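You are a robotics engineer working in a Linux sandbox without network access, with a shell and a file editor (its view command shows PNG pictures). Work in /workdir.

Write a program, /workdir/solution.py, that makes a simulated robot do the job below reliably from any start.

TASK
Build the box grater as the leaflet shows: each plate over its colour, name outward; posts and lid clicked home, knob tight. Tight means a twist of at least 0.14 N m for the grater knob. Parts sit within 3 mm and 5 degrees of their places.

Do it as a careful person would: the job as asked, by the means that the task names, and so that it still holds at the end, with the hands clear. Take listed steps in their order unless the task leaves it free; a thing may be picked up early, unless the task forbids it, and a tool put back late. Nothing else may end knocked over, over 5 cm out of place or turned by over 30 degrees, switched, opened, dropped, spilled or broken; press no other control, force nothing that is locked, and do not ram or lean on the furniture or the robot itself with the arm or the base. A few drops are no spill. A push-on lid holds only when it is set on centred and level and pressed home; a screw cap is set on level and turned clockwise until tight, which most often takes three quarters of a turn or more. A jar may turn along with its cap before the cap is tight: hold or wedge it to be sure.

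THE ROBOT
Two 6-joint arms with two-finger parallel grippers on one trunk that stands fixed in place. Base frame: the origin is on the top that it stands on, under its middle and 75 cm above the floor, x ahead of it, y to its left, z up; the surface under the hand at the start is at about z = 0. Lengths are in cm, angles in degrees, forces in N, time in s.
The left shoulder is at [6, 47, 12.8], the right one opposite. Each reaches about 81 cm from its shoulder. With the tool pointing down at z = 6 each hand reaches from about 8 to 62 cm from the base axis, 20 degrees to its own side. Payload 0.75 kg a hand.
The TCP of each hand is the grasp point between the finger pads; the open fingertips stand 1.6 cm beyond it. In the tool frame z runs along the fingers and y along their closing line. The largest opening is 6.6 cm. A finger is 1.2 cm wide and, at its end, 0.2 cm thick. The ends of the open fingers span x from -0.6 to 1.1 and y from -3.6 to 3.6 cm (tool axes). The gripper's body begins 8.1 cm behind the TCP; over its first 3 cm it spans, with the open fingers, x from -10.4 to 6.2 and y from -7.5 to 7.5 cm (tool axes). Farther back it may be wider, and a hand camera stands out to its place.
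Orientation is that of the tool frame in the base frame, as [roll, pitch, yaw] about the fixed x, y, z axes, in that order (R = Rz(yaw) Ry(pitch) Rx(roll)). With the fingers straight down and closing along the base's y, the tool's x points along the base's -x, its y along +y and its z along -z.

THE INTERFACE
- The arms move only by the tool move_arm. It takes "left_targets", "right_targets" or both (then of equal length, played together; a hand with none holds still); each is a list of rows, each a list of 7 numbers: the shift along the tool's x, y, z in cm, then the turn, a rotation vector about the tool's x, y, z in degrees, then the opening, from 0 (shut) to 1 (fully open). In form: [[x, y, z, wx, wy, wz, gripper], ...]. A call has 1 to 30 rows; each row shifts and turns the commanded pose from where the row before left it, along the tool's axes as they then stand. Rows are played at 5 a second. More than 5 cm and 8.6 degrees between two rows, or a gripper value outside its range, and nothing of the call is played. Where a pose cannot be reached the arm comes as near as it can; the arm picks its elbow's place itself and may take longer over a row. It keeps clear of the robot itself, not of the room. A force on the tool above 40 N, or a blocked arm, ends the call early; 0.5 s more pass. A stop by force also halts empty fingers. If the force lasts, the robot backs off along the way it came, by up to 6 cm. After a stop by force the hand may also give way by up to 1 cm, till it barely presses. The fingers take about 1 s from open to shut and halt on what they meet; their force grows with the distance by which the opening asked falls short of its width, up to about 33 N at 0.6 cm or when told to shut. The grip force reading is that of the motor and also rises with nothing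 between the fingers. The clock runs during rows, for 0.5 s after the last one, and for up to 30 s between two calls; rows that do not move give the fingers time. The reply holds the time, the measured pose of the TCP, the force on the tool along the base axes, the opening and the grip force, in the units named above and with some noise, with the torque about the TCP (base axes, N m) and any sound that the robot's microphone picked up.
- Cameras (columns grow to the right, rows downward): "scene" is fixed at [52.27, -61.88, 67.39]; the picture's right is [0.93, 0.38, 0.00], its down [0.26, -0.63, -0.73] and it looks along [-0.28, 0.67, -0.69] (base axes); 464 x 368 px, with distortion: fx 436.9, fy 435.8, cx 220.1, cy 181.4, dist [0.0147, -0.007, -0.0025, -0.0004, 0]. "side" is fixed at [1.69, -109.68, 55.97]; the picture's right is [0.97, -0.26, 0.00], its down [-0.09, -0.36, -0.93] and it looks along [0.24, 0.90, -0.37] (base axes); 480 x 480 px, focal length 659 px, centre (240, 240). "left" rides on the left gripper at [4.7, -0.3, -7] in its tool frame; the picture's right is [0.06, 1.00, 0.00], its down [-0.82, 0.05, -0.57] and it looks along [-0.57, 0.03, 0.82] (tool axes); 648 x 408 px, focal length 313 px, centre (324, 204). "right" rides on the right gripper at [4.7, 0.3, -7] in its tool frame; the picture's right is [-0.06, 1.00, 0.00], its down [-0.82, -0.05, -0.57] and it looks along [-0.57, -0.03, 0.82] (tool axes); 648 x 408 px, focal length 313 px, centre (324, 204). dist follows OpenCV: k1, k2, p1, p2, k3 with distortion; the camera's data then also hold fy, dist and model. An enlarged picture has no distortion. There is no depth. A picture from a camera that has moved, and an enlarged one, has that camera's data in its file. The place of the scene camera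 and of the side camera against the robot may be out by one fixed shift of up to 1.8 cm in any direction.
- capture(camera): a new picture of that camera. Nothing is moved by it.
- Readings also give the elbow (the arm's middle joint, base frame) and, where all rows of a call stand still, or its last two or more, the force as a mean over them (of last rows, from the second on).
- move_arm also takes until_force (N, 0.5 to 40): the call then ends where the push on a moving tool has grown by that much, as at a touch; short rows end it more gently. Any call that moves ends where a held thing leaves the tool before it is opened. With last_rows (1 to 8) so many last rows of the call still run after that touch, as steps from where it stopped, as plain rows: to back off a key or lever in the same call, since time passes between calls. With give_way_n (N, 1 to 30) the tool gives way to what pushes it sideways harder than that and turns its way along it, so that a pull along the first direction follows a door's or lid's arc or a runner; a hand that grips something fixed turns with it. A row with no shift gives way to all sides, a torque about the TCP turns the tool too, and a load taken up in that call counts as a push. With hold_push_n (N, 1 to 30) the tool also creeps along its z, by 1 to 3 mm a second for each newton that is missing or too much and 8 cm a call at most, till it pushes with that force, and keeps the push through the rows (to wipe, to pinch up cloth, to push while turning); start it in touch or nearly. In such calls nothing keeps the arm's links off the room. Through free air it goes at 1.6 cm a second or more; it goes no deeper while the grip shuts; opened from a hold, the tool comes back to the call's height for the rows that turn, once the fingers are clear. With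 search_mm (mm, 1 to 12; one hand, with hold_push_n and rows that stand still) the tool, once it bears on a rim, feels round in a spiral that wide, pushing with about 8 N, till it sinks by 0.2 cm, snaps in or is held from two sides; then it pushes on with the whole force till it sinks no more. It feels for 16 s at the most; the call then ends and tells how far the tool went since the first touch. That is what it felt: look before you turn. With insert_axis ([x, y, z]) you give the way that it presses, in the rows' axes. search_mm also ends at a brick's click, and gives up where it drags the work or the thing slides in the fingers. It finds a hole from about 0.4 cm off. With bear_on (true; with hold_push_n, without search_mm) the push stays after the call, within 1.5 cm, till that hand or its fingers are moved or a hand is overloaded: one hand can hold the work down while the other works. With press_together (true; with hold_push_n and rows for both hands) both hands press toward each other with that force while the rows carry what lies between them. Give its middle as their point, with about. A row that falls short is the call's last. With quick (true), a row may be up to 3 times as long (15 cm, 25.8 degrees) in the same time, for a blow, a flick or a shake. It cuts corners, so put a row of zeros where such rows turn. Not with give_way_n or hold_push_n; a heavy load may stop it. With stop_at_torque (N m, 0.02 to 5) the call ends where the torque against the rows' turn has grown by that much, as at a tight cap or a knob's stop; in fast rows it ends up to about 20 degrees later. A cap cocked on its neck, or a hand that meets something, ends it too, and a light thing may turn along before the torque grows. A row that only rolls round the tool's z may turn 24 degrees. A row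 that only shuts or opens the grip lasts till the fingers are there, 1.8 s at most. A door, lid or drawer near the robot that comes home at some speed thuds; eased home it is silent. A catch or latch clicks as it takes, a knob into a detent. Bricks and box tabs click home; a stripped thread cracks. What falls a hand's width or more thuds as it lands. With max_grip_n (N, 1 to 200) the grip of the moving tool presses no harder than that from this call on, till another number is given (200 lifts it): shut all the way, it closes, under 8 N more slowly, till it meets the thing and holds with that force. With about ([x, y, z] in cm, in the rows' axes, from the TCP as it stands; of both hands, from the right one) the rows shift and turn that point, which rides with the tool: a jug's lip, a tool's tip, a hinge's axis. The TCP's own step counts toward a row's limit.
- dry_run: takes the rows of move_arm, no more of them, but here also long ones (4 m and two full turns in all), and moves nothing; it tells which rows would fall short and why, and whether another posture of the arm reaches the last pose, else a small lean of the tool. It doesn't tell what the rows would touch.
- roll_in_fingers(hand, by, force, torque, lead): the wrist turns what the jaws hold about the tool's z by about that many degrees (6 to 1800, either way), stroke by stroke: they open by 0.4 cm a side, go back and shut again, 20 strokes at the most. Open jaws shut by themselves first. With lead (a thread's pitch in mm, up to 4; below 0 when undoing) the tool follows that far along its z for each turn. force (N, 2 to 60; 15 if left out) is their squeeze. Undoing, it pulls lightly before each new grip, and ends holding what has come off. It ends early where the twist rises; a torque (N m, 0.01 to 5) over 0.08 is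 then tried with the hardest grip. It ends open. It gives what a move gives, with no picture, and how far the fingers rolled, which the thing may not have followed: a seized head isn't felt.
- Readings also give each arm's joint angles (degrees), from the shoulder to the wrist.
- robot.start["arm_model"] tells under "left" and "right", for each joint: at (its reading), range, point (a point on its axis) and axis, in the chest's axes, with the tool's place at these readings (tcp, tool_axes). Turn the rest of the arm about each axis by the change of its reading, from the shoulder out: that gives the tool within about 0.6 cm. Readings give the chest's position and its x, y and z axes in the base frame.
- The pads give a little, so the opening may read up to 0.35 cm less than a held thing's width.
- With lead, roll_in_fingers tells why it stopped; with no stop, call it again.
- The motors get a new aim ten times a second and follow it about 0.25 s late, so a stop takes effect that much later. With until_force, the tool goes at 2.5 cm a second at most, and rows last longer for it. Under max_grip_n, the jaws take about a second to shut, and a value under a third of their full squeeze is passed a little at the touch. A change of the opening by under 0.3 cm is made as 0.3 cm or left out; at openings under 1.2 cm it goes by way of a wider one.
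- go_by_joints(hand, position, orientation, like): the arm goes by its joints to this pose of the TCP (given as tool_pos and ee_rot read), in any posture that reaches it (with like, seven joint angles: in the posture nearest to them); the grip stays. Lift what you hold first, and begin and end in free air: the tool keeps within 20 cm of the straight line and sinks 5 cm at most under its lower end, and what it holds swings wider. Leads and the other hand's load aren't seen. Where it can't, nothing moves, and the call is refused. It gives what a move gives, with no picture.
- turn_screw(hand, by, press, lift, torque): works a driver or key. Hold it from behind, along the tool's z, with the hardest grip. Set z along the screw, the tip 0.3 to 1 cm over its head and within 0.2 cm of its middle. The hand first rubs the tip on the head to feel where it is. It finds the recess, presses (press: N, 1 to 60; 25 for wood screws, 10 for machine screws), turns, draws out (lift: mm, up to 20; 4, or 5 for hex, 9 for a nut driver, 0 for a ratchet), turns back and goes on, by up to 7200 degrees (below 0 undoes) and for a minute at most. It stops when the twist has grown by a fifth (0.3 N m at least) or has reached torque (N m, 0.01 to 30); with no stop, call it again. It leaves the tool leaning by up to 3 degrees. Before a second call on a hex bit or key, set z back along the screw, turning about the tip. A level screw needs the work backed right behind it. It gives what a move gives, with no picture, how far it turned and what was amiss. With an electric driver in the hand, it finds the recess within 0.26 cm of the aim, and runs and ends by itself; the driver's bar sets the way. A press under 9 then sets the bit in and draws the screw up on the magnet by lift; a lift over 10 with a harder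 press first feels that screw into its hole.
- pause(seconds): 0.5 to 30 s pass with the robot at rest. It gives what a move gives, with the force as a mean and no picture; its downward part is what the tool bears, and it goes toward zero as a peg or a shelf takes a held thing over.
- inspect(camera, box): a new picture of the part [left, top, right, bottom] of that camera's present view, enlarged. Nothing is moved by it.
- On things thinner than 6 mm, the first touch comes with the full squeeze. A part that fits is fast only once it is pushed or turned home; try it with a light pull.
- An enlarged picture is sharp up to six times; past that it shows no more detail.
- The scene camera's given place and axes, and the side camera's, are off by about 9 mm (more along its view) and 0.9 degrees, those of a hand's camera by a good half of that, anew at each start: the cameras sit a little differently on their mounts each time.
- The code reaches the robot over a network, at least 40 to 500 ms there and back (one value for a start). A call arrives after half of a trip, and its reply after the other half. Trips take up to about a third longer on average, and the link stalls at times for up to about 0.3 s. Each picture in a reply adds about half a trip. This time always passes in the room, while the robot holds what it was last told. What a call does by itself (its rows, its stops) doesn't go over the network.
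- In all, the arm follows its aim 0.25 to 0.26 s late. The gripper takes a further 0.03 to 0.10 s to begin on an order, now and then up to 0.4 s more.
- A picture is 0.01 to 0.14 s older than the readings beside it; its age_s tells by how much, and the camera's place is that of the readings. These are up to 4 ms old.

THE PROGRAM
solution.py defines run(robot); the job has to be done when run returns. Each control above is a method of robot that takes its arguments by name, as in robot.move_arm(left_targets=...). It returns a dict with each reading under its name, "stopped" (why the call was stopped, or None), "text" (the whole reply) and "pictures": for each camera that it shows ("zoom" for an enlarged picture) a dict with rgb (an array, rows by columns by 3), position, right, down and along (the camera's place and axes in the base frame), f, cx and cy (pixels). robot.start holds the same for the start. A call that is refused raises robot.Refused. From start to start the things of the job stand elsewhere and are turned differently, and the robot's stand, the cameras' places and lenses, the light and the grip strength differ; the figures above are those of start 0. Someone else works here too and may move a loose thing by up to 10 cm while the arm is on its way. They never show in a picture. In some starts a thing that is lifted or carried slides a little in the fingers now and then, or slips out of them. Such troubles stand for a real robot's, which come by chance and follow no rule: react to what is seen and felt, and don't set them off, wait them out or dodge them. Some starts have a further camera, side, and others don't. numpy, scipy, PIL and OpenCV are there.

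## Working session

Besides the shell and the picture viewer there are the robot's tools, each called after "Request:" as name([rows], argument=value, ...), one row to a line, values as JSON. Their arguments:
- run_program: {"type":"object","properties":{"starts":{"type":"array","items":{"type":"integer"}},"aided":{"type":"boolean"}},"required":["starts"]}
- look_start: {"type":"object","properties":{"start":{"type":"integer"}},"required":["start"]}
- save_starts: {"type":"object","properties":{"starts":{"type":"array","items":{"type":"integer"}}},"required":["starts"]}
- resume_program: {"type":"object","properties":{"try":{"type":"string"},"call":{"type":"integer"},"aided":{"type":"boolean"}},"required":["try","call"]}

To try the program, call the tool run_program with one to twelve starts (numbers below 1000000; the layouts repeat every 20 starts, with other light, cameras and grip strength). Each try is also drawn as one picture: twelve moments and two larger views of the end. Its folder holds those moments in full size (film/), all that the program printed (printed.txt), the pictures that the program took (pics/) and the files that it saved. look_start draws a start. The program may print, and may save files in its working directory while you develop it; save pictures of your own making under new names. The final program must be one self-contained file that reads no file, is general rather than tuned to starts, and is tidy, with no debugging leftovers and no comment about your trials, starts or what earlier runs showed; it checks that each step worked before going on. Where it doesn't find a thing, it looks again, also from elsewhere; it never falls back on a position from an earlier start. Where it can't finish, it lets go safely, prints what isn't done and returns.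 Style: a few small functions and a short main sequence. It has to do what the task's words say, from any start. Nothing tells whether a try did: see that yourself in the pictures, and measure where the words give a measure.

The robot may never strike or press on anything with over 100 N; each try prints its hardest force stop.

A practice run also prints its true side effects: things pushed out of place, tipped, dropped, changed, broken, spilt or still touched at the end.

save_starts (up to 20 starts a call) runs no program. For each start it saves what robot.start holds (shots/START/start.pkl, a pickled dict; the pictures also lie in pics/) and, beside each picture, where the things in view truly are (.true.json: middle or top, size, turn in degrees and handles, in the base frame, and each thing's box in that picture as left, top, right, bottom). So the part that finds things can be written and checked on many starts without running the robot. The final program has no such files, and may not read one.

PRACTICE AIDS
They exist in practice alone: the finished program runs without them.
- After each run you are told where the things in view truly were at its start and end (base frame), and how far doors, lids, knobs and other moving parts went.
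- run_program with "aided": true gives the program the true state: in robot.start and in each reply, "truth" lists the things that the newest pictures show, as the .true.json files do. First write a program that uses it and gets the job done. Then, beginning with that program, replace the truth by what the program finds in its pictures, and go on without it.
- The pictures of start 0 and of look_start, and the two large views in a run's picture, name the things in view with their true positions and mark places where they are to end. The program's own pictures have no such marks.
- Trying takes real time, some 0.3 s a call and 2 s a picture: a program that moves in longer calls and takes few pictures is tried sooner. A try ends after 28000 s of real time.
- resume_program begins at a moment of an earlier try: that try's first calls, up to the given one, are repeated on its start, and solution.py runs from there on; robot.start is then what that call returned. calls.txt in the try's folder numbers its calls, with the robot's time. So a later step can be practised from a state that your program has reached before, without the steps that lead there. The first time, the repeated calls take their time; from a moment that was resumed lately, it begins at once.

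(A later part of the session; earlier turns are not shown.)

Request:
run_program(starts=[76,77,78,79,80,81,82,83,84,85,86,87])

```text
start 76: the program ran to its end; ended at 429 s after 203 calls; force stops 0; side effects: none; picture: runs/059_start76/film.png
truly, at the start (base frame, cm): grater base middle [26.0, -12.0, 1.5], turned -90.0 degrees; coarse grating plate middle [33.1, -31.2, 7.3], turned -88.0 degrees; medium grating plate middle [21.1, -31.7, 7.3], turned -88.0 degrees; fine grating plate middle [39.1, -30.9, 7.3], turned -88.0 degrees; zest grating plate middle [27.1, -31.4, 7.3], turned -88.0 degrees; grooved post middle [37.3, 16.3, 8.8], turned -92.0 degrees; grooved post middle [37.2, 11.3, 8.8], turned -92.0 degrees; grooved post middle [37.0, 6.3, 8.8], turned -92.0 degrees; grooved post middle [36.8, 1.3, 8.8], turned -92.0 degrees; grater lid middle [23.4, 5.3, 3.0], turned -92.0 degrees; grater knob middle [18.9, 27.5, 1.9], turned -25.0 degrees; grater frame board middle [28.6, 9.1, 1.4], turned -92.0 degrees; grater plate board middle [30.5, -35.3, 1.4], turned -88.0 degrees; grater leaflet middle [55.1, -18.0, 13.3], turned -90.0 degrees; checked towel middle [59.1, 35.4, 1.9], its own corners [[55.2, 45.6, 0.1], [49.8, 36.1, 0.1], [66.9, 30.1, 1.0], [67.2, 33.5, 0.1]], 22% lying open
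truly, at the end (base frame, cm): grater base middle [25.9, -12.0, 1.5], turned -90.0 degrees; coarse grating plate middle [33.1, -31.2, 7.3], turned -88.0 degrees; medium grating plate middle [21.1, -31.7, 7.3], turned -88.0 degrees; fine grating plate middle [39.1, -30.9, 7.3], turned -88.0 degrees; zest grating plate middle [27.1, -31.4, 7.3], turned -88.0 degrees; grooved post middle [21.4, -16.5, 9.4], turned -90.0 degrees; grooved post middle [30.4, -16.5, 9.4], turned -90.0 degrees; grooved post middle [28.1, 32.6, 0.9], turned 101.0 degrees; grooved post middle [36.8, 1.3, 8.8], turned -92.0 degrees; grater lid middle [23.4, 5.3, 3.0], turned -92.0 degrees; grater knob middle [18.9, 27.5, 1.9], turned -25.0 degrees; grater plate board middle [30.5, -35.3, 1.4], turned -88.0 degrees; grater leaflet middle [55.1, -18.0, 13.3], turned -90.0 degrees; grater frame board middle [28.6, 9.2, 1.4], turned -92.0 degrees; checked towel middle [59.1, 35.4, 1.9], its own corners [[55.2, 45.6, 0.1], [49.8, 36.1, 0.1], [66.9, 30.1, 1.0], [67.2, 33.5, 0.1]], 22% lying open
[97 217s] TROUBLE install post Trouble('the post does not go in')
[124 267s] DROP post [39.18  6.68 11.99  1.68  0.89 -5.63]
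[127 270s] TROUBLE install post Trouble('dropped on purpose')
[146 322s] TROUBLE install post Trouble('the post has been pushed into the open')
[161 355s] TROUBLE install post Trouble('no room for the hand')
[170 374s] TROUBLE install post Trouble('the fingers missed the post')
[173 379s] TROUBLE install post Trouble('no room for the hand')
[179 388s] TROUBLE install post Trouble('no room for the hand')
[183 392s] TROUBLE install post Trouble('no room for the hand')
[187 397s] TROUBLE install post Trouble('no room for the hand')
[191 401s] TROUBLE install post Trouble('no room for the hand')
[195 406s] TROUBLE install post Trouble('no room for the hand')
Stopped: no room for the hand. Not done: post, post, lid, knob, blue plate, yellow plate, red plate, orange plate
[203 429s] END real 570 cpu 64

start 77: the program ran to its end; ended at 1639 s after 455 calls; force stops 1, the hardest at 43 N; side effects: none; picture: runs/059_start77/film.png
truly, at the start (base frame, cm): grater base middle [26.0, -2.0, 1.5], turned -90.0 degrees; coarse grating plate middle [34.3, -21.0, 7.3], turned -92.0 degrees; medium grating plate middle [22.3, -20.6, 7.3], turned -92.0 degrees; fine grating plate middle [40.3, -21.3, 7.3], turned -92.0 degrees; zest grating plate middle [28.3, -20.8, 7.3], turned -92.0 degrees; grooved post middle [38.0, 27.1, 8.8], turned -90.0 degrees; grooved post middle [38.0, 22.1, 8.8], turned -90.0 degrees; grooved post middle [38.0, 17.1, 8.8], turned -90.0 degrees; grooved post middle [38.0, 12.1, 8.8], turned -90.0 degrees; grater lid middle [25.7, 19.0, 3.0], turned -14.0 degrees; grater knob middle [19.3, 36.0, 1.9], turned 111.0 degrees; grater frame board middle [29.5, 19.6, 1.4], turned -90.0 degrees; grater leaflet middle [56.9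, -1.7, 13.3], turned -90.0 degrees; grater plate board middle [31.4, -24.9, 1.4], turned -92.0 degrees; checked towel middle [59.1, 45.4, 1.9], its own corners [[55.2, 55.6, 0.1], [49.8, 46.1, 0.1], [66.9, 40.1, 1.0], [67.2, 43.5, 0.1]], 22% lying open
truly, at the end (base frame, cm): grater base middle [26.9, -3.4, 1.5], turned -69.0 degrees; coarse grating plate middle [34.3, -21.0, 7.3], turned -92.0 degrees; medium grating plate middle [22.3, -20.6, 7.3], turned -92.0 degrees; fine grating plate middle [40.3, -21.3, 7.3], turned -92.0 degrees; zest grating plate middle [28.3, -20.8, 7.3], turned -92.0 degrees; grooved post middle [37.9, 25.0, 9.7], turned -90.0 degrees; grooved post middle [38.0, 21.6, 8.8], turned -90.0 degrees; grooved post middle [38.0, 17.1, 8.8], turned -90.0 degrees; grooved post middle [38.0, 12.1, 8.8], turned -90.0 degrees; grater lid middle [25.7, 19.0, 3.0], turned -14.0 degrees; grater knob middle [19.3, 36.0, 1.9], turned 111.0 degrees; grater plate board middle [31.4, -24.9, 1.4], turned -92.0 degrees; grater frame board middle [29.5, 19.6, 1.4], turned -90.0 degrees; checked towel middle [59.1, 45.4, 1.9], its own corners [[55.2, 55.6, 0.1], [49.8, 46.1, 0.1], [66.9, 40.1, 1.0], [67.2, 43.5, 0.1]], 22% lying open; grater leaflet middle [56.9, -1.7, 13.3], turned -90.0 degrees
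[36 115s] TROUBLE find_base  Trouble('the base is not to be found')
[108 304s] DROP post [38.98 27.7   6.42 -0.33  0.25 -1.31]
[111 307s] TROUBLE install post Trouble('dropped on purpose')
[161 499s] TROUBLE install post Trouble('the post is not to be found')
[173 539s] TROUBLE install post Trouble('stopped in row 5 (right hand): the force on the tool passed its limit at 43 N (the readings are from after the stop); the commanded pose is now the mea
[226 744s] TROUBLE install post Trouble('the post is not to be found')
[271 933s] TROUBLE install post Trouble('the post is not to be found')
[318 1120s] TROUBLE install post Trouble('the post is not to be found')
[363 1296s] TROUBLE install post Trouble('the post is not to be found')
[412 1483s] TROUBLE install post Trouble('the post is not to be found')
[447 1612s] TROUBLE install post Trouble('the post is not where it was')
[454 1633s] TROUBLE install post Trouble('the post is not where it was')
Stopped: the post is not where it was. Not done: post, post, post, post, lid, knob, blue plate, yellow plate, red plate, orange plate
[455 1639s] END real 2039 cpu 704

start 78: the program ran to its end; ended at 365 s after 170 calls; force stops 0; side effects: none; picture: runs/059_start78/film.png
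truly, at the start (base frame, cm): grater base middle [31.0, -12.0, 1.5], turned -90.0 degrees; coarse grating plate middle [37.5, -30.1, 7.3], turned -88.0 degrees; medium grating plate middle [25.5, -30.6, 7.3], turned -88.0 degrees; fine grating plate middle [43.5, -29.9, 7.3], turned -88.0 degrees; zest grating plate middle [31.5, -30.3, 7.3], turned -88.0 degrees; grooved post middle [43.0, 17.1, 8.8], turned -90.0 degrees; grooved post middle [43.0, 12.1, 8.8], turned -90.0 degrees; grooved post middle [43.0, 7.1, 8.8], turned -90.0 degrees; grooved post middle [43.0, 2.1, 8.8], turned -90.0 degrees; grater lid middle [20.3, 7.1, 2.8], turned -80.0 degrees; grater knob middle [39.8, 24.8, 1.9], turned 96.0 degrees; grater frame board middle [34.5, 9.6, 1.4], turned -90.0 degrees; grater plate board middle [34.9, -34.2, 1.4], turned -88.0 degrees; grater leaflet middle [61.5, -20.5, 13.3], turned -91.0 degrees; checked towel middle [64.1, 35.4, 1.9], its own corners [[60.2, 45.6, 0.1], [54.8, 36.1, 0.1], [71.9, 30.1, 1.0], [72.2, 33.5, 0.1]], 22% lying open
truly, at the end (base frame, cm): grater base middle [31.0, -11.9, 1.5], turned -90.0 degrees; coarse grating plate middle [37.5, -30.1, 7.3], turned -88.0 degrees; medium grating plate middle [25.5, -30.6, 7.3], turned -88.0 degrees; fine grating plate middle [43.5, -29.9, 7.3], turned -88.0 degrees; zest grating plate middle [31.5, -30.3, 7.3], turned -88.0 degrees; grooved post middle [26.5, -16.4, 9.4], turned -90.0 degrees; grooved post middle [18.8, 0.7, 2.7], turned 76.0 degrees; grooved post middle [43.0, 7.2, 8.8], turned -90.0 degrees; grooved post middle [43.0, 2.1, 8.8], turned -90.0 degrees; grater lid middle [19.9, 7.1, 2.8], turned -80.0 degrees; grater knob middle [39.8, 24.8, 1.9], turned 96.0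 degrees; grater plate board middle [34.9, -34.2, 1.4], turned -88.0 degrees; grater leaflet middle [61.5, -20.5, 13.3], turned -91.0 degrees; grater frame board middle [34.5, 9.6, 1.4], turned -90.0 degrees; checked towel middle [64.1, 35.4, 1.9], its own corners [[60.2, 45.6, 0.1], [54.8, 36.1, 0.1], [71.9, 30.1, 1.0], [72.2, 33.5, 0.1]], 22% lying open
[85 198s] DROP post [43.44 12.11 12.21  2.45 -3.72 -4.65]
[88 202s] TROUBLE install post Trouble('dropped on purpose')
[98 227s] TROUBLE install post Trouble('the post is not over its place')
[106 244s] TROUBLE install post Trouble('the post is not seen well')
[114 266s] TROUBLE install post Trouble('the post is not over its place')
[122 283s] TROUBLE install post Trouble('the post is not over its place')
[128 294s] TROUBLE install post Trouble('the post is not where it was')
[137 307s] TROUBLE install post Trouble('the fingers missed the post')
[145 318s] TROUBLE install post Trouble('the post is not where it was')
[154 330s] TROUBLE install post Trouble('the fingers missed the post')
[162 341s] TROUBLE install post Trouble('the post is not where it was')
Stopped: the post is not where it was. Not done: post, post, post, lid, knob, blue plate, yellow plate, red plate, orange plate
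[170 364s] END real 520 cpu 57

start 79: the program ran to its end; ended at 1068 s after 508 calls; force stops 1, the hardest at 45 N; side effects: none; picture: runs/059_start79/film.png
truly, at the start (base frame, cm): grater base middle [31.0, -2.0, 1.5], turned -90.0 degrees; coarse grating plate middle [38.7, -20.4, 7.3], turned -92.0 degrees; medium grating plate middle [26.7, -19.9, 7.3], turned -92.0 degrees; fine grating plate middle [44.7, -20.7, 7.3], turned -92.0 degrees; zest grating plate middle [32.7, -20.1, 7.3], turned -92.0 degrees; grooved post middle [43.0, 27.1, 8.8], turned -90.0 degrees; grooved post middle [43.0, 22.1, 8.8], turned -90.0 degrees; grooved post middle [43.0, 17.1, 8.8], turned -90.0 degrees; grooved post middle [43.0, 12.1, 8.8], turned -90.0 degrees; grater lid middle [29.6, 20.7, 3.0], turned 113.0 degrees; grater knob middle [41.9, 39.2, 1.9], turned 23.0 degrees; grater frame board middle [34.5, 19.6, 1.4], turned -90.0 degrees; grater plate board middle [35.8, -24.3, 1.4], turned -92.0 degrees; grater leaflet middle [61.7, 5.0, 13.3], turned -92.0 degrees; checked towel middle [64.1, 45.4, 1.9], its own corners [[60.2, 55.6, 0.1], [54.9, 46.1, 0.1], [71.9, 40.1, 1.0], [72.2, 43.5, 0.1]], 22% lying open
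truly, at the end (base frame, cm): grater base middle [27.9, -4.9, 1.5], turned -89.0 degrees; coarse grating plate middle [23.3, -5.0, 9.5], turned -89.0 degrees; medium grating plate middle [28.0, -9.3, 9.5], turned 1.0 degrees; fine grating plate middle [32.3, -4.8, 9.5], turned 91.0 degrees; zest grating plate middle [27.8, -0.3, 9.5], turned -179.0 degrees; grooved post middle [23.4, -9.4, 9.4], turned -89.0 degrees; grooved post middle [32.4, -9.3, 9.4], turned -89.0 degrees; grooved post middle [23.3, -0.4, 9.4], turned -89.0 degrees; grooved post middle [32.3, -0.3, 9.4], turned -90.0 degrees; grater lid middle [27.9, -4.9, 18.8], turned -179.0 degrees; grater knob middle [27.9, -4.9, 21.7], turned 32.0 degrees; grater plate board middle [35.7, -24.7, 1.4], turned -91.0 degrees; grater frame board middle [34.3, 19.4, 1.4], turned -90.0 degrees
[294 613s] DROP lid [35.89 21.95 15.96  0.77 -9.31 20.78]
[297 617s] TROUBLE install lid Trouble('dropped on purpose')
[305 635s] TROUBLE install lid Trouble('the lid is not where it was')
[320 681s] TROUBLE install lid Trouble('the lid has been pushed into the open')
[328 700s] TROUBLE install lid Trouble('stopped in row 6 (left hand): the force on the tool passed its limit at 45 N (the readings are from after the stop); the commanded pose is now the meas
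[374 793s] DROP knob [ 45.93  22.99  12.28  16.6  -13.1   23.25]
[377 796s] TROUBLE install knob Trouble('dropped on purpose')
The grater is built.
[508 1068s] END real 1296 cpu 95

start 80: the program ran to its end; ended at 1080 s after 417 calls; force stops 4, the hardest at 47 N; side effects: none; picture: runs/059_start80/film.png
truly, at the start (base frame, cm): grater base middle [31.0, -12.0, 1.5], turned -90.0 degrees; coarse grating plate middle [37.2, -29.6, 7.3], turned -90.0 degrees; medium grating plate middle [25.2, -29.6, 7.3], turned -90.0 degrees; fine grating plate middle [43.2, -29.6, 7.3], turned -90.0 degrees; zest grating plate middle [31.2, -29.6, 7.3], turned -90.0 degrees; grooved post middle [43.6, 16.3, 8.8], turned -89.0 degrees; grooved post middle [43.7, 11.3, 8.8], turned -89.0 degrees; grooved post middle [43.8, 6.3, 8.8], turned -89.0 degrees; grooved post middle [43.9, 1.3, 8.8], turned -89.0 degrees; grater lid middle [31.6, 9.8, 3.0], turned -3.0 degrees; grater knob middle [35.6, 26.7, 1.9], turned 64.0 degrees; grater frame board middle [35.2, 8.6, 1.4], turned -89.0 degrees; grater plate board middle [34.5, -33.6, 1.4], turned -90.0 degrees; grater leaflet middle [61.0, -13.1, 13.3], turned -91.0 degrees; checked towel middle [64.1, 35.4, 1.9], its own corners [[60.2, 45.6, 0.1], [54.8, 36.1, 0.1], [71.9, 30.1, 1.0], [72.2, 33.5, 0.1]], 22% lying open
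truly, at the end (base frame, cm): grater base middle [31.4, -11.1, 1.5], turned -84.0 degrees; coarse grating plate middle [40.3, -35.0, 7.3], turned -88.0 degrees; medium grating plate middle [31.9, -15.5, 9.5], turned 6.0 degrees; fine grating plate middle [35.9, -10.7, 9.5], turned 96.0 degrees; zest grating plate middle [33.7, -22.8, 2.5], turned 22.0 degrees; grooved post middle [27.4, -16.0, 9.4], turned 5.0 degrees; grooved post middle [36.3, -15.1, 9.4], turned -84.0 degrees; grooved post middle [26.5, -7.1, 9.4], turned -84.0 degrees; grooved post middle [35.4, -6.1, 9.4], turned -84.0 degrees; grater lid middle [31.6, 9.8, 3.0], turned -3.0 degrees; grater knob middle [35.6, 26.7, 1.9], turned 64.0 degrees; grater plate board middle [38.0, -39.2, 1.4], turned -88.0 degrees; grater frame board middle [35.2, 8.6, 1.4], turned -89.0 degrees; grater leaflet middle [61.0, -13.2, 13.3], turned -91.0 degrees; checked towel middle [64.1, 35.4, 1.9], its own corners [[60.2, 45.6, 0.1], [54.8, 36.1, 0.1], [71.9, 30.1, 1.0], [72.2, 33.5, 0.1]], 22% lying open
[60 142s] DROP post [46.15 17.29 17.49 -0.86 -0.92 -6.3 ]
[63 145s] TROUBLE install post Trouble('dropped on purpose')
[258 574s] DROP yellow plate [ 31.18 -29.3    9.89  -2.3   -3.39 179.95]
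[261 578s] TROUBLE install yellow plate Trouble('dropped on purpose')
[276 621s] TROUBLE install yellow plate Trouble('no hand can take the yellow plate')
[290 668s] TROUBLE install yellow plate Trouble('the yellow plate has been pushed into the open')
[301 700s] TROUBLE install yellow plate Trouble('stopped in row 8 (right hand): the force on the tool passed its limit at 43 N (the readings are from after the stop); the commanded pose is now the mea
[316 745s] TROUBLE install yellow plate Trouble('stopped in row 3 (right hand): the force on the tool passed its limit at 47 N (the readings are from after the stop); the commanded pose is now the mea
[322 755s] TROUBLE install yellow plate Trouble('stopped in row 4 (right hand): the force on the tool passed its limit at 44 N (the readings are from after the stop); the commanded pose is now the mea
[328 764s] TROUBLE install yellow plate Trouble('stopped in row 3 (right hand): the force on the tool passed its limit at 46 N (the readings are from after the stop); the commanded pose is now the mea
[336 780s] TROUBLE install yellow plate Trouble('the yellow plate has been pushed into the open')
[367 883s] TROUBLE install yellow plate Trouble('the fingers missed the yellow plate')
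[416 1069s] TROUBLE install yellow plate Trouble('the yellow plate is not to be found')
Stopped: the yellow plate is not to be found. Not done: lid, knob, yellow plate, red plate
[417 1080s] END real 1361 cpu 260

start 81: the program ran to its end; ended at 932 s after 441 calls; force stops 0; side effects: none; picture: runs/059_start81/film.png
truly, at the start (base frame, cm): grater base middle [31.0, -12.0, 1.5], turned -90.0 degrees; coarse grating plate middle [38.5, -30.5, 7.3], turned -92.0 degrees; medium grating plate middle [26.5, -30.0, 7.3], turned -92.0 degrees; fine grating plate middle [44.5, -30.8, 7.3], turned -92.0 degrees; zest grating plate middle [32.5, -30.3, 7.3], turned -92.0 degrees; grooved post middle [43.0, 17.1, 8.8], turned -90.0 degrees; grooved post middle [43.0, 12.1, 8.8], turned -90.0 degrees; grooved post middle [43.0, 7.1, 8.8], turned -90.0 degrees; grooved post middle [43.0, 2.1, 8.8], turned -90.0 degrees; grater lid middle [31.3, 15.0, 3.0], turned -171.0 degrees; grater knob middle [43.7, 29.5, 1.9], turned -2.0 degrees; grater frame board middle [34.5, 9.6, 1.4], turned -90.0 degrees; grater plate board middle [35.6, -34.4, 1.4], turned -92.0 degrees; grater leaflet middle [61.6, -14.1, 13.3], turned -89.0 degrees
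truly, at the end (base frame, cm): grater base middle [31.0, -11.8, 1.5], turned -88.0 degrees; coarse grating plate middle [26.5, -11.8, 9.5], turned -88.0 degrees; medium grating plate middle [31.1, -16.3, 9.5], turned 2.0 degrees; fine grating plate middle [35.4, -11.7, 9.5], turned 92.0 degrees; zest grating plate middle [30.9, -7.3, 9.5], turned -178.0 degrees; grooved post middle [26.6, -16.4, 9.4], turned -89.0 degrees; grooved post middle [35.6, -16.2, 9.4], turned -88.0 degrees; grooved post middle [26.4, -7.4, 9.4], turned -88.0 degrees; grooved post middle [35.4, -7.2, 9.4], turned -88.0 degrees; grater lid middle [31.0, -11.8, 18.8], turned -88.0 degrees; grater knob middle [31.0, -11.8, 21.7], turned -18.0 degrees; grater plate board middle [35.6, -34.4, 1.4], turned -92.0 degrees; grater frame board middle [34.5, 9.6, 1.4], turned -90.0 degrees; grater leaflet middle [61.6, -14.1, 13.3], turned -89.0 degrees; checked towel middle [64.1, 35.4, 1.9], its own corners [[60.2, 45.6, 0.1], [54.9, 36.1, 0.1], [71.9, 30.1, 1.0], [72.2, 33.5, 0.1]], 22% lying open
[284 614s] DROP lid [32.98 14.57 19.05  3.94 -8.8  16.78]
[287 617s] TROUBLE install lid Trouble('dropped on purpose')
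[324 692s] DROP knob [43.83 29.78  2.9  -0.37  0.43 -0.07]
[327 696s] TROUBLE install knob Trouble('dropped on purpose')
The grater is built.
[441 932s] END real 1146 cpu 68

start 82: the program ran to its end; ended at 1103 s after 463 calls; force stops 0; side effects: none; picture: runs/059_start82/film.png
truly, at the start (base frame, cm): grater base middle [26.0, -7.0, 1.5], turned -90.0 degrees; coarse grating plate middle [32.5, -26.5, 7.3], turned -87.0 degrees; medium grating plate middle [20.6, -27.2, 7.3], turned -87.0 degrees; fine grating plate middle [38.5, -26.2, 7.3], turned -87.0 degrees; zest grating plate middle [26.6, -26.8, 7.3], turned -87.0 degrees; grooved post middle [38.0, 22.1, 8.8], turned -90.0 degrees; grooved post middle [38.0, 17.1, 8.8], turned -90.0 degrees; grooved post middle [38.0, 12.1, 8.8], turned -90.0 degrees; grooved post middle [38.0, 7.1, 8.8], turned -90.0 degrees; grater lid middle [24.5, 10.6, 3.0], turned -90.0 degrees; grater knob middle [11.6, 32.8, 1.9], turned -150.0 degrees; grater frame board middle [29.5, 14.6, 1.4], turned -90.0 degrees; grater plate board middle [30.0, -30.7, 1.4], turned -87.0 degrees; grater leaflet middle [56.5, -4.1, 13.3], turned -89.0 degrees; checked towel middle [59.1, 40.4, 1.9], its own corners [[55.2, 50.6, 0.1], [49.9, 41.1, 0.1], [66.9, 35.1, 1.0], [67.2, 38.5, 0.1]], 22% lying open
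truly, at the end (base frame, cm): grater base middle [25.0, -8.8, 1.5], turned -99.0 degrees; coarse grating plate middle [20.5, -8.2, 9.5], turned -98.0 degrees; medium grating plate middle [24.3, -13.2, 9.5], turned -8.0 degrees; fine grating plate middle [29.4, -9.5, 9.5], turned 82.0 degrees; zest grating plate middle [25.6, -4.3, 9.5], turned 172.0 degrees; grooved post middle [19.9, -12.6, 9.4], turned -99.0 degrees; grooved post middle [28.8, -13.9, 9.4], turned -99.0 degrees; grooved post middle [21.2, -3.7, 9.4], turned -98.0 degrees; grooved post middle [30.1, -5.0, 9.4], turned -99.0 degrees; grater lid middle [25.0, -8.8, 18.8], turned -8.0 degrees; grater knob middle [25.0, -8.8, 21.7], turned -161.0 degrees; grater plate board middle [30.0, -30.7, 1.4], turned -87.0 degrees; grater frame board middle [29.5, 14.6, 1.4], turned -90.0 degrees; checked towel middle [59.1, 40.4, 1.9], its own corners [[55.2, 50.6, 0.1], [49.9, 41.1, 0.1], [66.9, 35.1, 1.0], [67.2, 38.5, 0.1]], 22% lying open; grater leaflet middle [56.5, -4.1, 13.3], turned -89.0 degrees
[263 644s] DROP red plate [  32.64  -26.23    4.91    3.76    2.93 -177.07]
[266 648s] TROUBLE install red plate Trouble('dropped on purpose')
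[331 791s] DROP knob [ 15.79  24.75  15.26 164.71   2.1   -8.62]
[334 796s] TROUBLE install knob Trouble('dropped on purpose')
The grater is built.
[463 1103s] END real 1270 cpu 75

start 83: the program ran to its end; ended at 965 s after 462 calls; force stops 0; side effects: none; picture: runs/059_start83/film.png
truly, at the start (base frame, cm): grater base middle [31.0, -7.0, 1.5], turned -90.0 degrees; coarse grating plate middle [39.7, -25.8, 7.3], turned -90.0 degrees; medium grating plate middle [27.7, -25.8, 7.3], turned -90.0 degrees; fine grating plate middle [45.7, -25.8, 7.3], turned -90.0 degrees; zest grating plate middle [33.7, -25.8, 7.3], turned -90.0 degrees; grooved post middle [43.0, 22.1, 8.8], turned -90.0 degrees; grooved post middle [43.0, 17.1, 8.8], turned -90.0 degrees; grooved post middle [43.0, 12.1, 8.8], turned -90.0 degrees; grooved post middle [43.0, 7.1, 8.8], turned -90.0 degrees; grater lid middle [29.5, 10.6, 3.0], turned -90.0 degrees; grater knob middle [42.9, 33.5, 1.9], turned 43.0 degrees; grater frame board middle [34.5, 14.6, 1.4], turned -90.0 degrees; grater plate board middle [36.9, -29.8, 1.4], turned -90.0 degrees; grater leaflet middle [61.6, -9.2, 13.3], turned -89.0 degrees
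truly, at the end (base frame, cm): grater base middle [30.8, -6.8, 1.5], turned -94.0 degrees; coarse grating plate middle [26.3, -6.5, 9.5], turned -94.0 degrees; medium grating plate middle [30.6, -11.4, 9.5], turned -4.0 degrees; fine grating plate middle [35.4, -7.2, 9.5], turned 86.0 degrees; zest grating plate middle [31.2, -2.3, 9.5], turned 176.0 degrees; grooved post middle [26.0, -11.0, 9.4], turned -94.0 degrees; grooved post middle [35.0, -11.6, 9.4], turned -94.0 degrees; grooved post middle [26.7, -2.0, 9.4], turned -94.0 degrees; grooved post middle [35.7, -2.6, 9.4], turned -93.0 degrees; grater lid middle [30.8, -6.8, 18.8], turned -4.0 degrees; grater knob middle [30.8, -6.8, 21.7], turned 39.0 degrees; grater plate board middle [37.0, -29.8, 1.4], turned -90.0 degrees; grater frame board middle [34.4, 14.6, 1.4], turned -90.0 degrees; grater leaflet middle [61.6, -9.2, 13.3], turned -89.0 degrees; checked towel middle [64.1, 40.4, 1.9], its own corners [[60.2, 50.6, 0.1], [54.8, 41.1, 0.1], [71.9, 35.1, 1.0], [72.2, 38.5, 0.1]], 22% lying open
[168 361s] DROP blue plate [  48.85  -25.03    8.81    8.52   -0.42 -178.7 ]
[171 365s] TROUBLE install blue plate Trouble('dropped on purpose')
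The grater is built.
[462 965s] END real 1177 cpu 75

start 84: the program ran to its end; ended at 655 s after 293 calls; force stops 6, the hardest at 50 N; side effects: none; picture: runs/059_start84/film.png
truly, at the start (base frame, cm): grater base middle [31.8, -5.8, 1.5], turned -88.0 degrees; coarse grating plate middle [37.9, -26.2, 7.3], turned -93.0 degrees; medium grating plate middle [25.9, -25.6, 7.3], turned -93.0 degrees; fine grating plate middle [43.9, -26.4, 7.3], turned -93.0 degrees; zest grating plate middle [31.9, -25.9, 7.3], turned -93.0 degrees; grooved post middle [42.7, 22.3, 8.8], turned -89.0 degrees; grooved post middle [42.7, 17.3, 8.8], turned -89.0 degrees; grooved post middle [42.8, 12.3, 8.8], turned -89.0 degrees; grooved post middle [42.8, 7.3, 8.8], turned -89.0 degrees; grater lid middle [29.3, 10.6, 3.0], turned -89.0 degrees; grater knob middle [40.4, 34.8, 1.9], turned 104.0 degrees; grater frame board middle [34.3, 14.7, 1.4], turned -89.0 degrees; grater plate board middle [35.0, -30.0, 1.4], turned -93.0 degrees; grater leaflet middle [61.7, -10.6, 13.3], turned -92.0 degrees
truly, at the end (base frame, cm): grater base middle [28.8, -5.0, 1.5], turned -85.0 degrees; coarse grating plate middle [34.1, -26.9, 7.3], turned -92.0 degrees; medium grating plate middle [23.2, -26.6, 7.3], turned -92.0 degrees; fine grating plate middle [29.5, -16.2, 1.0], turned -78.0 degrees; zest grating plate middle [28.2, -26.7, 7.3], turned -92.0 degrees; grooved post middle [24.7, -9.9, 9.4], turned -85.0 degrees; grooved post middle [33.7, -9.1, 9.4], turned -85.0 degrees; grooved post middle [23.9, -0.9, 9.4], turned -84.0 degrees; grooved post middle [32.9, -0.1, 9.4], turned -85.0 degrees; grater lid middle [29.3, 10.7, 3.0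], turned -89.0 degrees; grater knob middle [40.4, 34.8, 1.9], turned 104.0 degrees; grater plate board middle [31.5, -30.8, 1.4], turned -92.0 degrees; grater frame board middle [34.3, 14.7, 1.4], turned -89.0 degrees; grater leaflet middle [61.7, -10.6, 13.3], turned -92.0 degrees; checked towel middle [64.1, 40.4, 1.9], its own corners [[60.2, 50.6, 0.1], [54.8, 41.1, 0.1], [71.9, 35.1, 1.0], [72.2, 38.5, 0.1]], 22% lying open
[184 399s] DROP blue plate [  41.43  -21.63   16.46   -1.71   12.37 -162.16]
[187 403s] TROUBLE install blue plate Trouble('dropped on purpose')
[202 442s] TROUBLE install blue plate Trouble('the blue plate is not where it was')
[228 512s] TROUBLE install blue plate Trouble('the blue plate has been pushed into the open')
[247 556s] TROUBLE install blue plate Trouble('the blue plate has been pushed into the open')
[260 600s] TROUBLE install blue plate Trouble('stopped in row 24 (right hand): the force on the tool passed its limit at 46 N (the readings are from after the stop); the commanded pose is now the me
[266 610s] TROUBLE install blue plate Trouble('stopped in row 4 (right hand): the force on the tool passed its limit at 47 N (the readings are from after the stop); the commanded pose is now the mea
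[272 619s] TROUBLE install blue plate Trouble('stopped in row 4 (right hand): the force on the tool passed its limit at 47 N (the readings are from after the stop); the commanded pose is now the mea
[278 629s] TROUBLE install blue plate Trouble('stopped in row 4 (right hand): the force on the tool passed its limit at 48 N (the readings are from after the stop); the commanded pose is now the mea
[284 638s] TROUBLE install blue plate Trouble('stopped in row 4 (right hand): the force on the tool passed its limit at 50 N (the readings are from after the stop); the commanded pose is now the mea
[289 646s] TROUBLE install blue plate Trouble('stopped in row 6 (right hand): the force on the tool passed its limit at 40 N (the readings are from after the stop); the commanded pose is now the mea
Stopped: stopped in row 6 (right hand): the force on the tool passed its limit at 40 N (the readings are from after the stop); the commanded pose is now the measured one. Not done: lid, knob, blue plate, yellow plate, red plate, orange plate
[293 655s] END real 833 cpu 105

start 85: the program ran to its end; ended at 967 s after 471 calls; force stops 0; side effects: none; picture: runs/059_start85/film.png
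truly, at the start (base frame, cm): grater base middle [31.0, -7.0, 1.5], turned -90.0 degrees; coarse grating plate middle [37.2, -24.6, 7.3], turned -90.0 degrees; medium grating plate middle [25.2, -24.6, 7.3], turned -90.0 degrees; fine grating plate middle [43.2, -24.6, 7.3], turned -90.0 degrees; zest grating plate middle [31.2, -24.6, 7.3], turned -90.0 degrees; grooved post middle [41.8, 21.6, 8.8], turned -88.0 degrees; grooved post middle [41.9, 16.6, 8.8], turned -88.0 degrees; grooved post middle [42.1, 11.6, 8.8], turned -88.0 degrees; grooved post middle [42.2, 6.6, 8.8], turned -88.0 degrees; grater lid middle [28.3, 19.4, 3.0], turned 126.0 degrees; grater knob middle [43.6, 34.0, 1.9], turned 34.0 degrees; grater frame board middle [33.5, 13.9, 1.4], turned -88.0 degrees; grater plate board middle [34.5, -28.6, 1.4], turned -90.0 degrees; grater leaflet middle [61.5, -1.4, 13.3], turned -90.0 degrees
truly, at the end (base frame, cm): grater base middle [30.6, -6.6, 1.5], turned -96.0 degrees; medium grating plate middle [30.2, -11.2, 9.5], turned -6.0 degrees; fine grating plate middle [35.1, -7.1, 9.5], turned 84.0 degrees; zest grating plate middle [31.1, -2.1, 9.5], turned 174.0 degrees; grooved post middle [25.7, -10.6, 9.4], turned -96.0 degrees; grooved post middle [34.7, -11.6, 9.4], turned -96.0 degrees; grooved post middle [26.6, -1.7, 9.4], turned -96.0 degrees; grooved post middle [35.6, -2.6, 9.4], turned -96.0 degrees; grater lid middle [30.6, -6.6, 18.8], turned 174.0 degrees; grater knob middle [30.6, -6.6, 21.7], turned 13.0 degrees; grater plate board middle [34.5, -28.6, 1.4], turned -90.0 degrees; grater frame board middle [33.5, 13.9, 1.4], turned -88.0 degrees; checked towel middle [64.1, 40.4, 1.9], its own corners [[60.2, 50.6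, 0.1], [54.8, 41.1, 0.1], [71.9, 35.1, 1.0], [72.2, 38.5, 0.1]], 22% lying open
[61 139s] DROP post [42.16 21.52  3.52  0.01 -0.03  0.22]
[64 143s] TROUBLE install post Trouble('dropped on purpose')
[75 169s] TROUBLE install post Trouble('the post is not over its place')
[84 188s] TROUBLE install post Trouble('the post is not over its place')
[97 216s] TROUBLE install post Trouble('the post does not go in')
[211 444s] DROP blue plate [  43.89  -24.43    4.68    3.43    1.51 -179.92]
[214 447s] TROUBLE install blue plate Trouble('dropped on purpose')
[360 745s] DROP knob [43.91 33.98  2.87 -0.2   0.3  -0.09]
[363 749s] TROUBLE install knob Trouble('dropped on purpose')
The grater is built.
[471 967s] END real 1193 cpu 69

start 86: the program ran to its end; ended at 1244 s after 371 calls; force stops 0; side effects: none; picture: runs/059_start86/film.png
truly, at the start (base frame, cm): grater base middle [33.4, -6.2, 1.5], turned -89.0 degrees; coarse grating plate middle [37.2, -24.6, 7.3], turned -90.0 degrees; medium grating plate middle [25.2, -24.6, 7.3], turned -90.0 degrees; fine grating plate middle [43.2, -24.6, 7.3], turned -90.0 degrees; zest grating plate middle [31.2, -24.6, 7.3], turned -90.0 degrees; grooved post middle [43.5, 22.5, 8.8], turned -90.0 degrees; grooved post middle [43.6, 17.5, 8.8], turned -90.0 degrees; grooved post middle [43.6, 12.5, 8.8], turned -90.0 degrees; grooved post middle [43.6, 7.5, 8.8], turned -90.0 degrees; grater lid middle [30.1, 10.9, 3.0], turned -90.0 degrees; grater knob middle [37.6, 26.3, 2.7], turned -7.0 degrees; grater frame board middle [35.1, 14.9, 1.4], turned -90.0 degrees; grater plate board middle [34.5, -28.6, 1.4], turned -90.0 degrees; grater leaflet middle [63.1, -3.8, 13.3], turned -90.0 degrees
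truly, at the end (base frame, cm): grater base middle [30.5, 48.2, 1.5], turned -25.0 degrees; coarse grating plate middle [37.2, -24.6, 7.3], turned -90.0 degrees; medium grating plate middle [25.2, -24.6, 7.3], turned -90.0 degrees; fine grating plate middle [43.2, -24.6, 7.3], turned -90.0 degrees; zest grating plate middle [31.2, -24.6, 7.3], turned -90.0 degrees; grooved post middle [32.6, 42.2, 9.4], turned -26.0 degrees; grooved post middle [36.5, 50.3, 9.4], turned -26.0 degrees; grooved post middle [42.9, 10.3, 9.8], turned -89.0 degrees; grooved post middle [43.6, 6.9, 8.8], turned -90.0 degrees; grater lid middle [30.5, 11.7, 3.0], turned -91.0 degrees; grater knob middle [37.6, 26.3, 2.7], turned -7.0 degrees; grater plate board middle [34.5, -28.6, 1.4], turned -90.0 degrees; grater frame board middle [35.1, 15.0, 1.4], turned -90.0 degrees; checked towel middle [64.1, 40.4, 1.9], its own corners [[60.2, 50.6, 0.1], [54.8, 41.1, 0.1], [71.9, 35.1, 1.0], [72.2, 38.5, 0.1]], 22% lying open
[121 301s] DROP post [44.03 13.58 11.93 -0.98 -0.96 -3.36]
[124 304s] TROUBLE install post Trouble('dropped on purpose')
[174 493s] TROUBLE install post Trouble('the post is not to be found')
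[211 649s] TROUBLE install post Trouble('the post has been pushed into the open')
[232 705s] TROUBLE install post Trouble('the base is not where it was')
[254 789s] TROUBLE in recover Trouble('the base is not to be found')
[276 877s] TROUBLE in recover Trouble('the base is not to be found')
[298 966s] TROUBLE in recover Trouble('the base is not to be found')
[320 1053s] TROUBLE in recover Trouble('the base is not to be found')
[342 1137s] TROUBLE in recover Trouble('the base is not to be found')
[363 1219s] TROUBLE in recover Trouble('the base is not to be found')
Stopped: the base is not to be found. Not done: post, post, lid, knob, blue plate, yellow plate, red plate, orange plate
[371 1244s] END real 1788 cpu 460

start 87: the program ran to its end; ended at 861 s after 344 calls; force stops 0; side effects: none; picture: runs/059_start87/film.png
truly, at the start (base frame, cm): grater base middle [31.0, -7.0, 1.5], turned -90.0 degrees; coarse grating plate middle [37.4, -25.5, 7.3], turned -89.0 degrees; medium grating plate middle [25.4, -25.8, 7.3], turned -89.0 degrees; fine grating plate middle [43.4, -25.4, 7.3], turned -89.0 degrees; zest grating plate middle [31.4, -25.7, 7.3], turned -89.0 degrees; grooved post middle [43.0, 22.1, 8.8], turned -90.0 degrees; grooved post middle [43.0, 17.1, 8.8], turned -90.0 degrees; grooved post middle [43.0, 12.1, 8.8], turned -90.0 degrees; grooved post middle [43.0, 7.1, 8.8], turned -90.0 degrees; grater lid middle [29.5, 10.6, 3.0], turned -90.0 degrees; grater knob middle [26.5, 30.7, 1.9], turned -87.0 degrees; grater plate board middle [34.7, -29.6, 1.4], turned -89.0 degrees; grater frame board middle [34.5, 14.6, 1.4], turned -90.0 degrees; grater leaflet middle [62.2, -16.9, 13.3], turned -87.0 degrees
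truly, at the end (base frame, cm): grater base middle [31.0, -7.0, 1.5], turned -91.0 degrees; coarse grating plate middle [37.3, -25.5, 7.3], turned -89.0 degrees; medium grating plate middle [24.8, -38.5, 4.7], turned 90.0 degrees; fine grating plate middle [35.5, -7.0, 9.5], turned 89.0 degrees; zest grating plate middle [31.4, -25.7, 7.3], turned -89.0 degrees; grooved post middle [26.5, -11.5, 9.4], turned -90.0 degrees; grooved post middle [35.5, -11.6, 9.4], turned -90.0 degrees; grooved post middle [26.6, -2.5, 9.4], turned -91.0 degrees; grooved post middle [35.6, -2.6, 9.4], turned -91.0 degrees; grater lid middle [29.5, 10.6, 3.0], turned -90.0 degrees; grater knob middle [26.5, 30.7, 1.9], turned -87.0 degrees; grater plate board middle [34.7, -29.6, 1.4], turned -89.0 degrees; grater frame board middle [34.5, 14.6, 1.4], turned -90.0 degrees; grater leaflet middle [62.2, -16.9, 13.3], turned -87.0 degrees; checked towel middle [64.1, 40.4, 1.9], its own corners [[60.2, 50.6, 0.1], [54.8, 41.1, 0.1], [71.9, 35.1, 1.0], [72.2, 38.5, 0.1]], 22% lying open
[158 343s] DROP blue plate [  44.29  -25.29    3.74    6.65    1.3  -178.65]
[161 346s] TROUBLE install blue plate Trouble('dropped on purpose')
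[201 433s] DROP orange plate [  24.78  -25.1     9.64    0.2     1.16 -179.13]
[204 436s] TROUBLE install orange plate Trouble('dropped on purpose')
[222 484s] TROUBLE install orange plate Trouble('the fingers missed the orange plate')
[235 518s] TROUBLE install orange plate Trouble('the fingers missed the orange plate')
[245 547s] TROUBLE install orange plate Trouble('the orange plate is not where it was')
[260 591s] TROUBLE install orange plate Trouble('the fingers missed the orange plate')
[295 721s] TROUBLE install orange plate Trouble('the orange plate is not to be found')
[315 785s] TROUBLE install orange plate Trouble('the fingers missed the orange plate')
[322 805s] TROUBLE install orange plate Trouble('the orange plate is not where it was')
[333 830s] TROUBLE install orange plate Trouble('the fingers missed the orange plate')
[343 856s] TROUBLE install orange plate Trouble('the orange plate is not where it was')
Stopped: the orange plate is not where it was. Not done: lid, knob, yellow plate, red plate, orange plate
[344 861s] END real 1062 cpu 196
```

```bash
cd /workdir; dev/lg 059_start77 0 42 170; python3 dev/off.py 3 059_start77:1r 2r 3r 4r 5r 6r
```

```text
[0 0s] STEP 1 find_base 
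[5 8s] find base 1 [35.27 6.36 0. ] [23.85 -0.65 0.09 0.93 2.44 -0.76] 3.4
[8 20s] find base 2 [23.91 -0.67 1.59] [26.04 -4.08 -1.36 -2.75 1.53 0.97] 1.4
[11 29s] find base 3 [41. 0. 0.] None 3.1
[13 36s] find base 4 [41. 22. 0.] None 3.5
[15 43s] find base 5 [19. 0. 0.] [24.09 -0.24 -0.36 1.44 3.01 -0.6 ] 3.5
[18 54s] find base 6 [24.17 -0.28 1.14] [26.04 -4.06 -1.33 -2.86 1.47 0.95] 1.5
[21 63s] find base 7 [19. 22. 0.] None 3.4
[24 72s] find base 8 [ 41. -22. 0.] None 3.4
[26 79s] find base 9 [ 19. -22. 0.] None 3.5
[29 90s] find base 10 [41. 44. 0.] None 3.6
[31 97s] find base 11 [19. 44. 0.] None 3.5
[34 108s] find base 12 [ 41. -44. 0.] None 3.5
[36 115s] find base 13 [ 19. -44. 0.] None 3.5
[36 115s] TROUBLE find_base Trouble('the base is not to be found')
[38 124s] find base 14 [ 24.86 -10.7 0. ] [25.2 -4.6 -2.16 -3.21 1.77 1.29] 3.6
[40 131s] find base 15 [25.25 -4.52 -0.66] [25.87 -4.05 -1.58 -2.89 1.27 0.78] 1.5
[40 131s] fit confirm base [15] [ 0.01 0.01 -0.01 0.04 -0.03 0.01] 0.98 94 at [25.88 -4.04 -1.6 ]
[42 136s] find base 16 [25.88 -4.04 0. ] [26.29 -4.23 -1.24 -3.34 0.96 1.02] 0.9
[42 136s] fit calibrate base [16] [ 0.01 -0. -0.01 -0.06 -0.03 -0.01] 1.0 88 at [26.3 -4.23 -1.26]
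```

View /workdir/dev/m1.png

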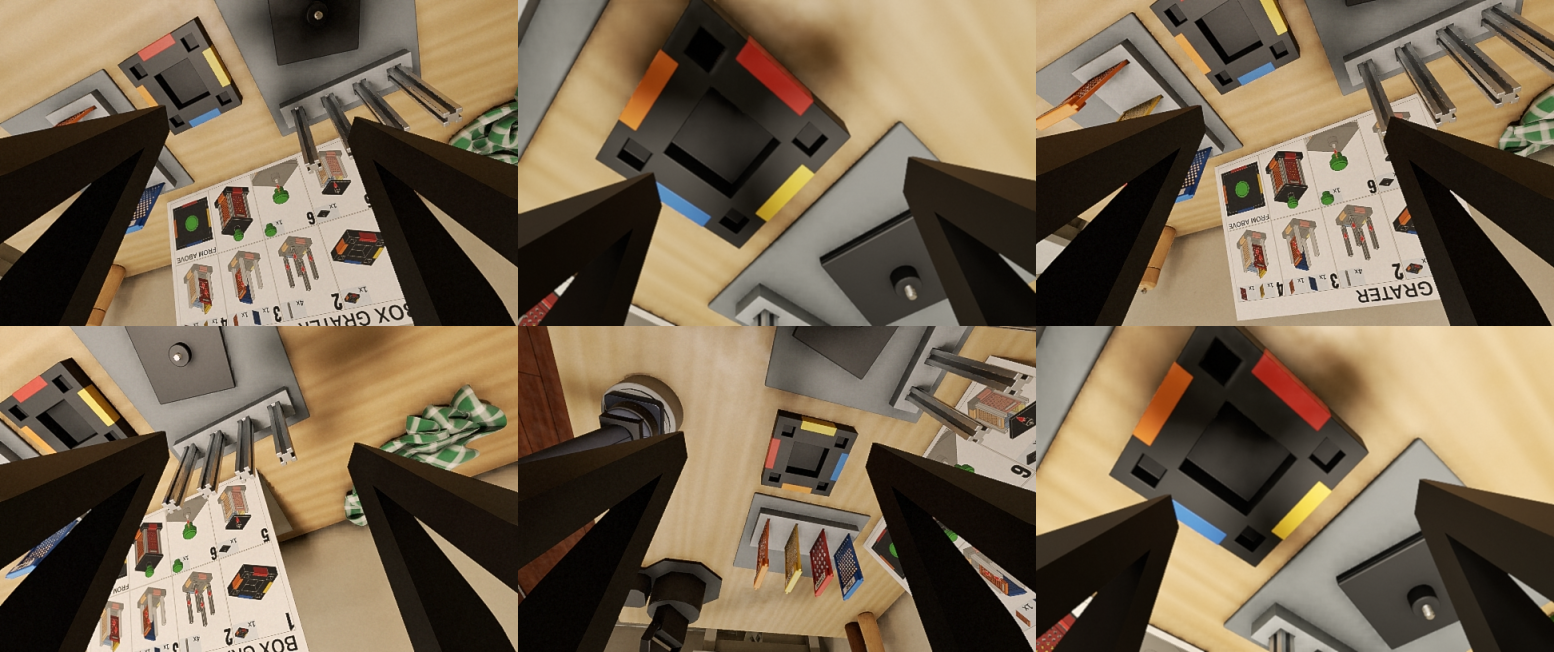

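```bash
cd /workdir; dev/lg 059_start76 124 180 150 | grep -v "fit measure"; echo; dev/lg 059_start78 85 146 150 | grep -v "fit measure\|fit align\|fit watch"
```

```text
[124 267s] DROP post [39.18 6.68 11.99 1.68 0.89 -5.63]
[127 270s] TROUBLE install post Trouble('dropped on purpose')
[132 279s] find post 38 [39.25 6.69 8. ] [ 37.34 7.92 2.49 -26.61 87.63 -13.19] 1.8
[134 283s] find post 39 [39.25 6.69 0. ] [ 38.64 7.23 1.67 -16.54 85.01 -3.22] 6.1
[136 293s] find post 40 [46.53 8.48 2.14] [40.48 7.23 0.9 -5.8 91.07 7.9 ] 1.7
[136 293s] fit confirm post [40] [ 0.04 -0.03 0.01 -0.07 -0.09 0.02] 1.0 78 at [40.5 7.2 0.86]
[139 301s] find leaflet 41 [ 45.65 -12.21 0. ] [ 45.5 -19.33 0.04 0.45 2.27 -0.65] 1.3
[139 301s] poke left [46.9 5.82 0. ] z [ 0.06 -0.34 -0.94]
[145 320s] guide -2.0 [0.27 0.3 0.09]
[146 322s] TROUBLE install post Trouble('the post has been pushed into the open')
[150 332s] find post 42 [51.4 13.62 1.07] [ 42.85 12.35 -0.04 -15.59 86.46 17.14] 1.8
[150 332s] fit confirm post [42] [ 0.03 -0.02 0. -0.06 -0.05 0.12] 0.99 80 at [42.86 12.33 -0.07]
[150 332s] take post left z [ 0.36 0.15 -0.92] x [-0.86 -0.33 -0.38]
[153 339s] fit confirm post [43] [ 0.06 0.56 -0.52 1.48 1.6 -1.78] 1.0 31 at [42.17 12.67 0.81]
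[157 345s] gap 1.73 grip 25.7
[160 353s] held [-0.14 0.11 0.34 -0.02 -1. -0.04]
[160 353s] take post right z [-0.01 1. -0.09] x [-0.61 -0.08 -0.79]
[161 355s] TROUBLE install post Trouble('no room for the hand')
[164 359s] held [-0.2 0.03 0.24 -0.03 -0.43 -0.01]
[164 359s] take post right z [-0.02 1. -0.1 ] x [-0.61 -0.09 -0.79]
[167 365s] fit confirm post [46] [-1.12 -0.68 -0.25 -1.29 2.73 -0.11] 1.0 61 at [26.14 4.86 24.67]
[170 374s] TROUBLE install post Trouble('the fingers missed the post')
[173 379s] TROUBLE install post Trouble('no room for the hand')
[178 386s] held [ 0.03 0.02 -0.12 -0.13 0.77 -0.45]
[178 386s] take post right z [-0.02 1. -0.08] x [-0.62 -0.07 -0.79]
[179 388s] TROUBLE install post Trouble('no room for the hand')

[85 198s] DROP post [43.44 12.11 12.21 2.45 -3.72 -4.65]
[86 199s] ! ['heard: thud']
[88 202s] TROUBLE install post Trouble('dropped on purpose')
[92 210s] held [ 0.87 -0.09 -0.99 -1.13 5.07 0.89]
[97 223s] held [ 0.34 0.27 0.63 0.15 14.53 -0.64]
[98 227s] TROUBLE install post Trouble('the post is not over its place')
[101 232s] held [-0.05 0.32 -0. 0.07 0.75 0.12]
[106 244s] held [0. 0. 0. 0. 0. 0.]
[106 244s] TROUBLE install post Trouble('the post is not seen well')
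[108 248s] held [ 0.59 0.09 -0.79 -0.65 -27.97 2.01]
[113 262s] held [ 0.37 0.16 1.46 -0.43 8.64 -1.28]
[114 266s] TROUBLE install post Trouble('the post is not over its place')
[116 268s] held [ 0.09 -0.11 -0.04 -0.16 0.02 0.37]
[121 279s] held [ -0.38 -0.29 1.83 0.64 -20.83 0.98]
[122 283s] TROUBLE install post Trouble('the post is not over its place')
[125 289s] held [-0.11 0.26 -0.08 0.93 0.61 -0.5 ]
[125 289s] take post right z [ 0.34 0.56 -0.76] x [-0.36 -0.67 -0.65]
[128 294s] fit confirm post [43] [-0.11 -0.22 -0.19 0.42 -2.74 -3.09] 0.62 66 at [ 28.26 -10.64 22.46]
[128 294s] TROUBLE install post Trouble('the post is not where it was')
[131 298s] held [ 0.14 -0.02 -0.07 0.05 0.1 0.3 ]
[131 298s] take post right z [ 0.34 0.56 -0.75] x [-0.36 -0.66 -0.66]
[134 301s] fit confirm post [45] [-0.07 -0.88 0.15 -1.19 -3.56 -0.19] 0.67 58 at [ 28.14 -10.72 22.94]
[137 307s] TROUBLE install post Trouble('the fingers missed the post')
[142 314s] held [-0.23 0.01 0.14 0.65 -1.08 -0.39]
[142 314s] take post right z [ 0.33 0.54 -0.77] x [-0.37 -0.67 -0.64]
[145 318s] fit confirm post [47] [ 0.15 -0.17 -0.07 -0.62 4.61 -0.53] 0.52 66 at [ 28.2 -10.62 22.99]
[145 318s] TROUBLE install post Trouble('the post is not where it was')
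```

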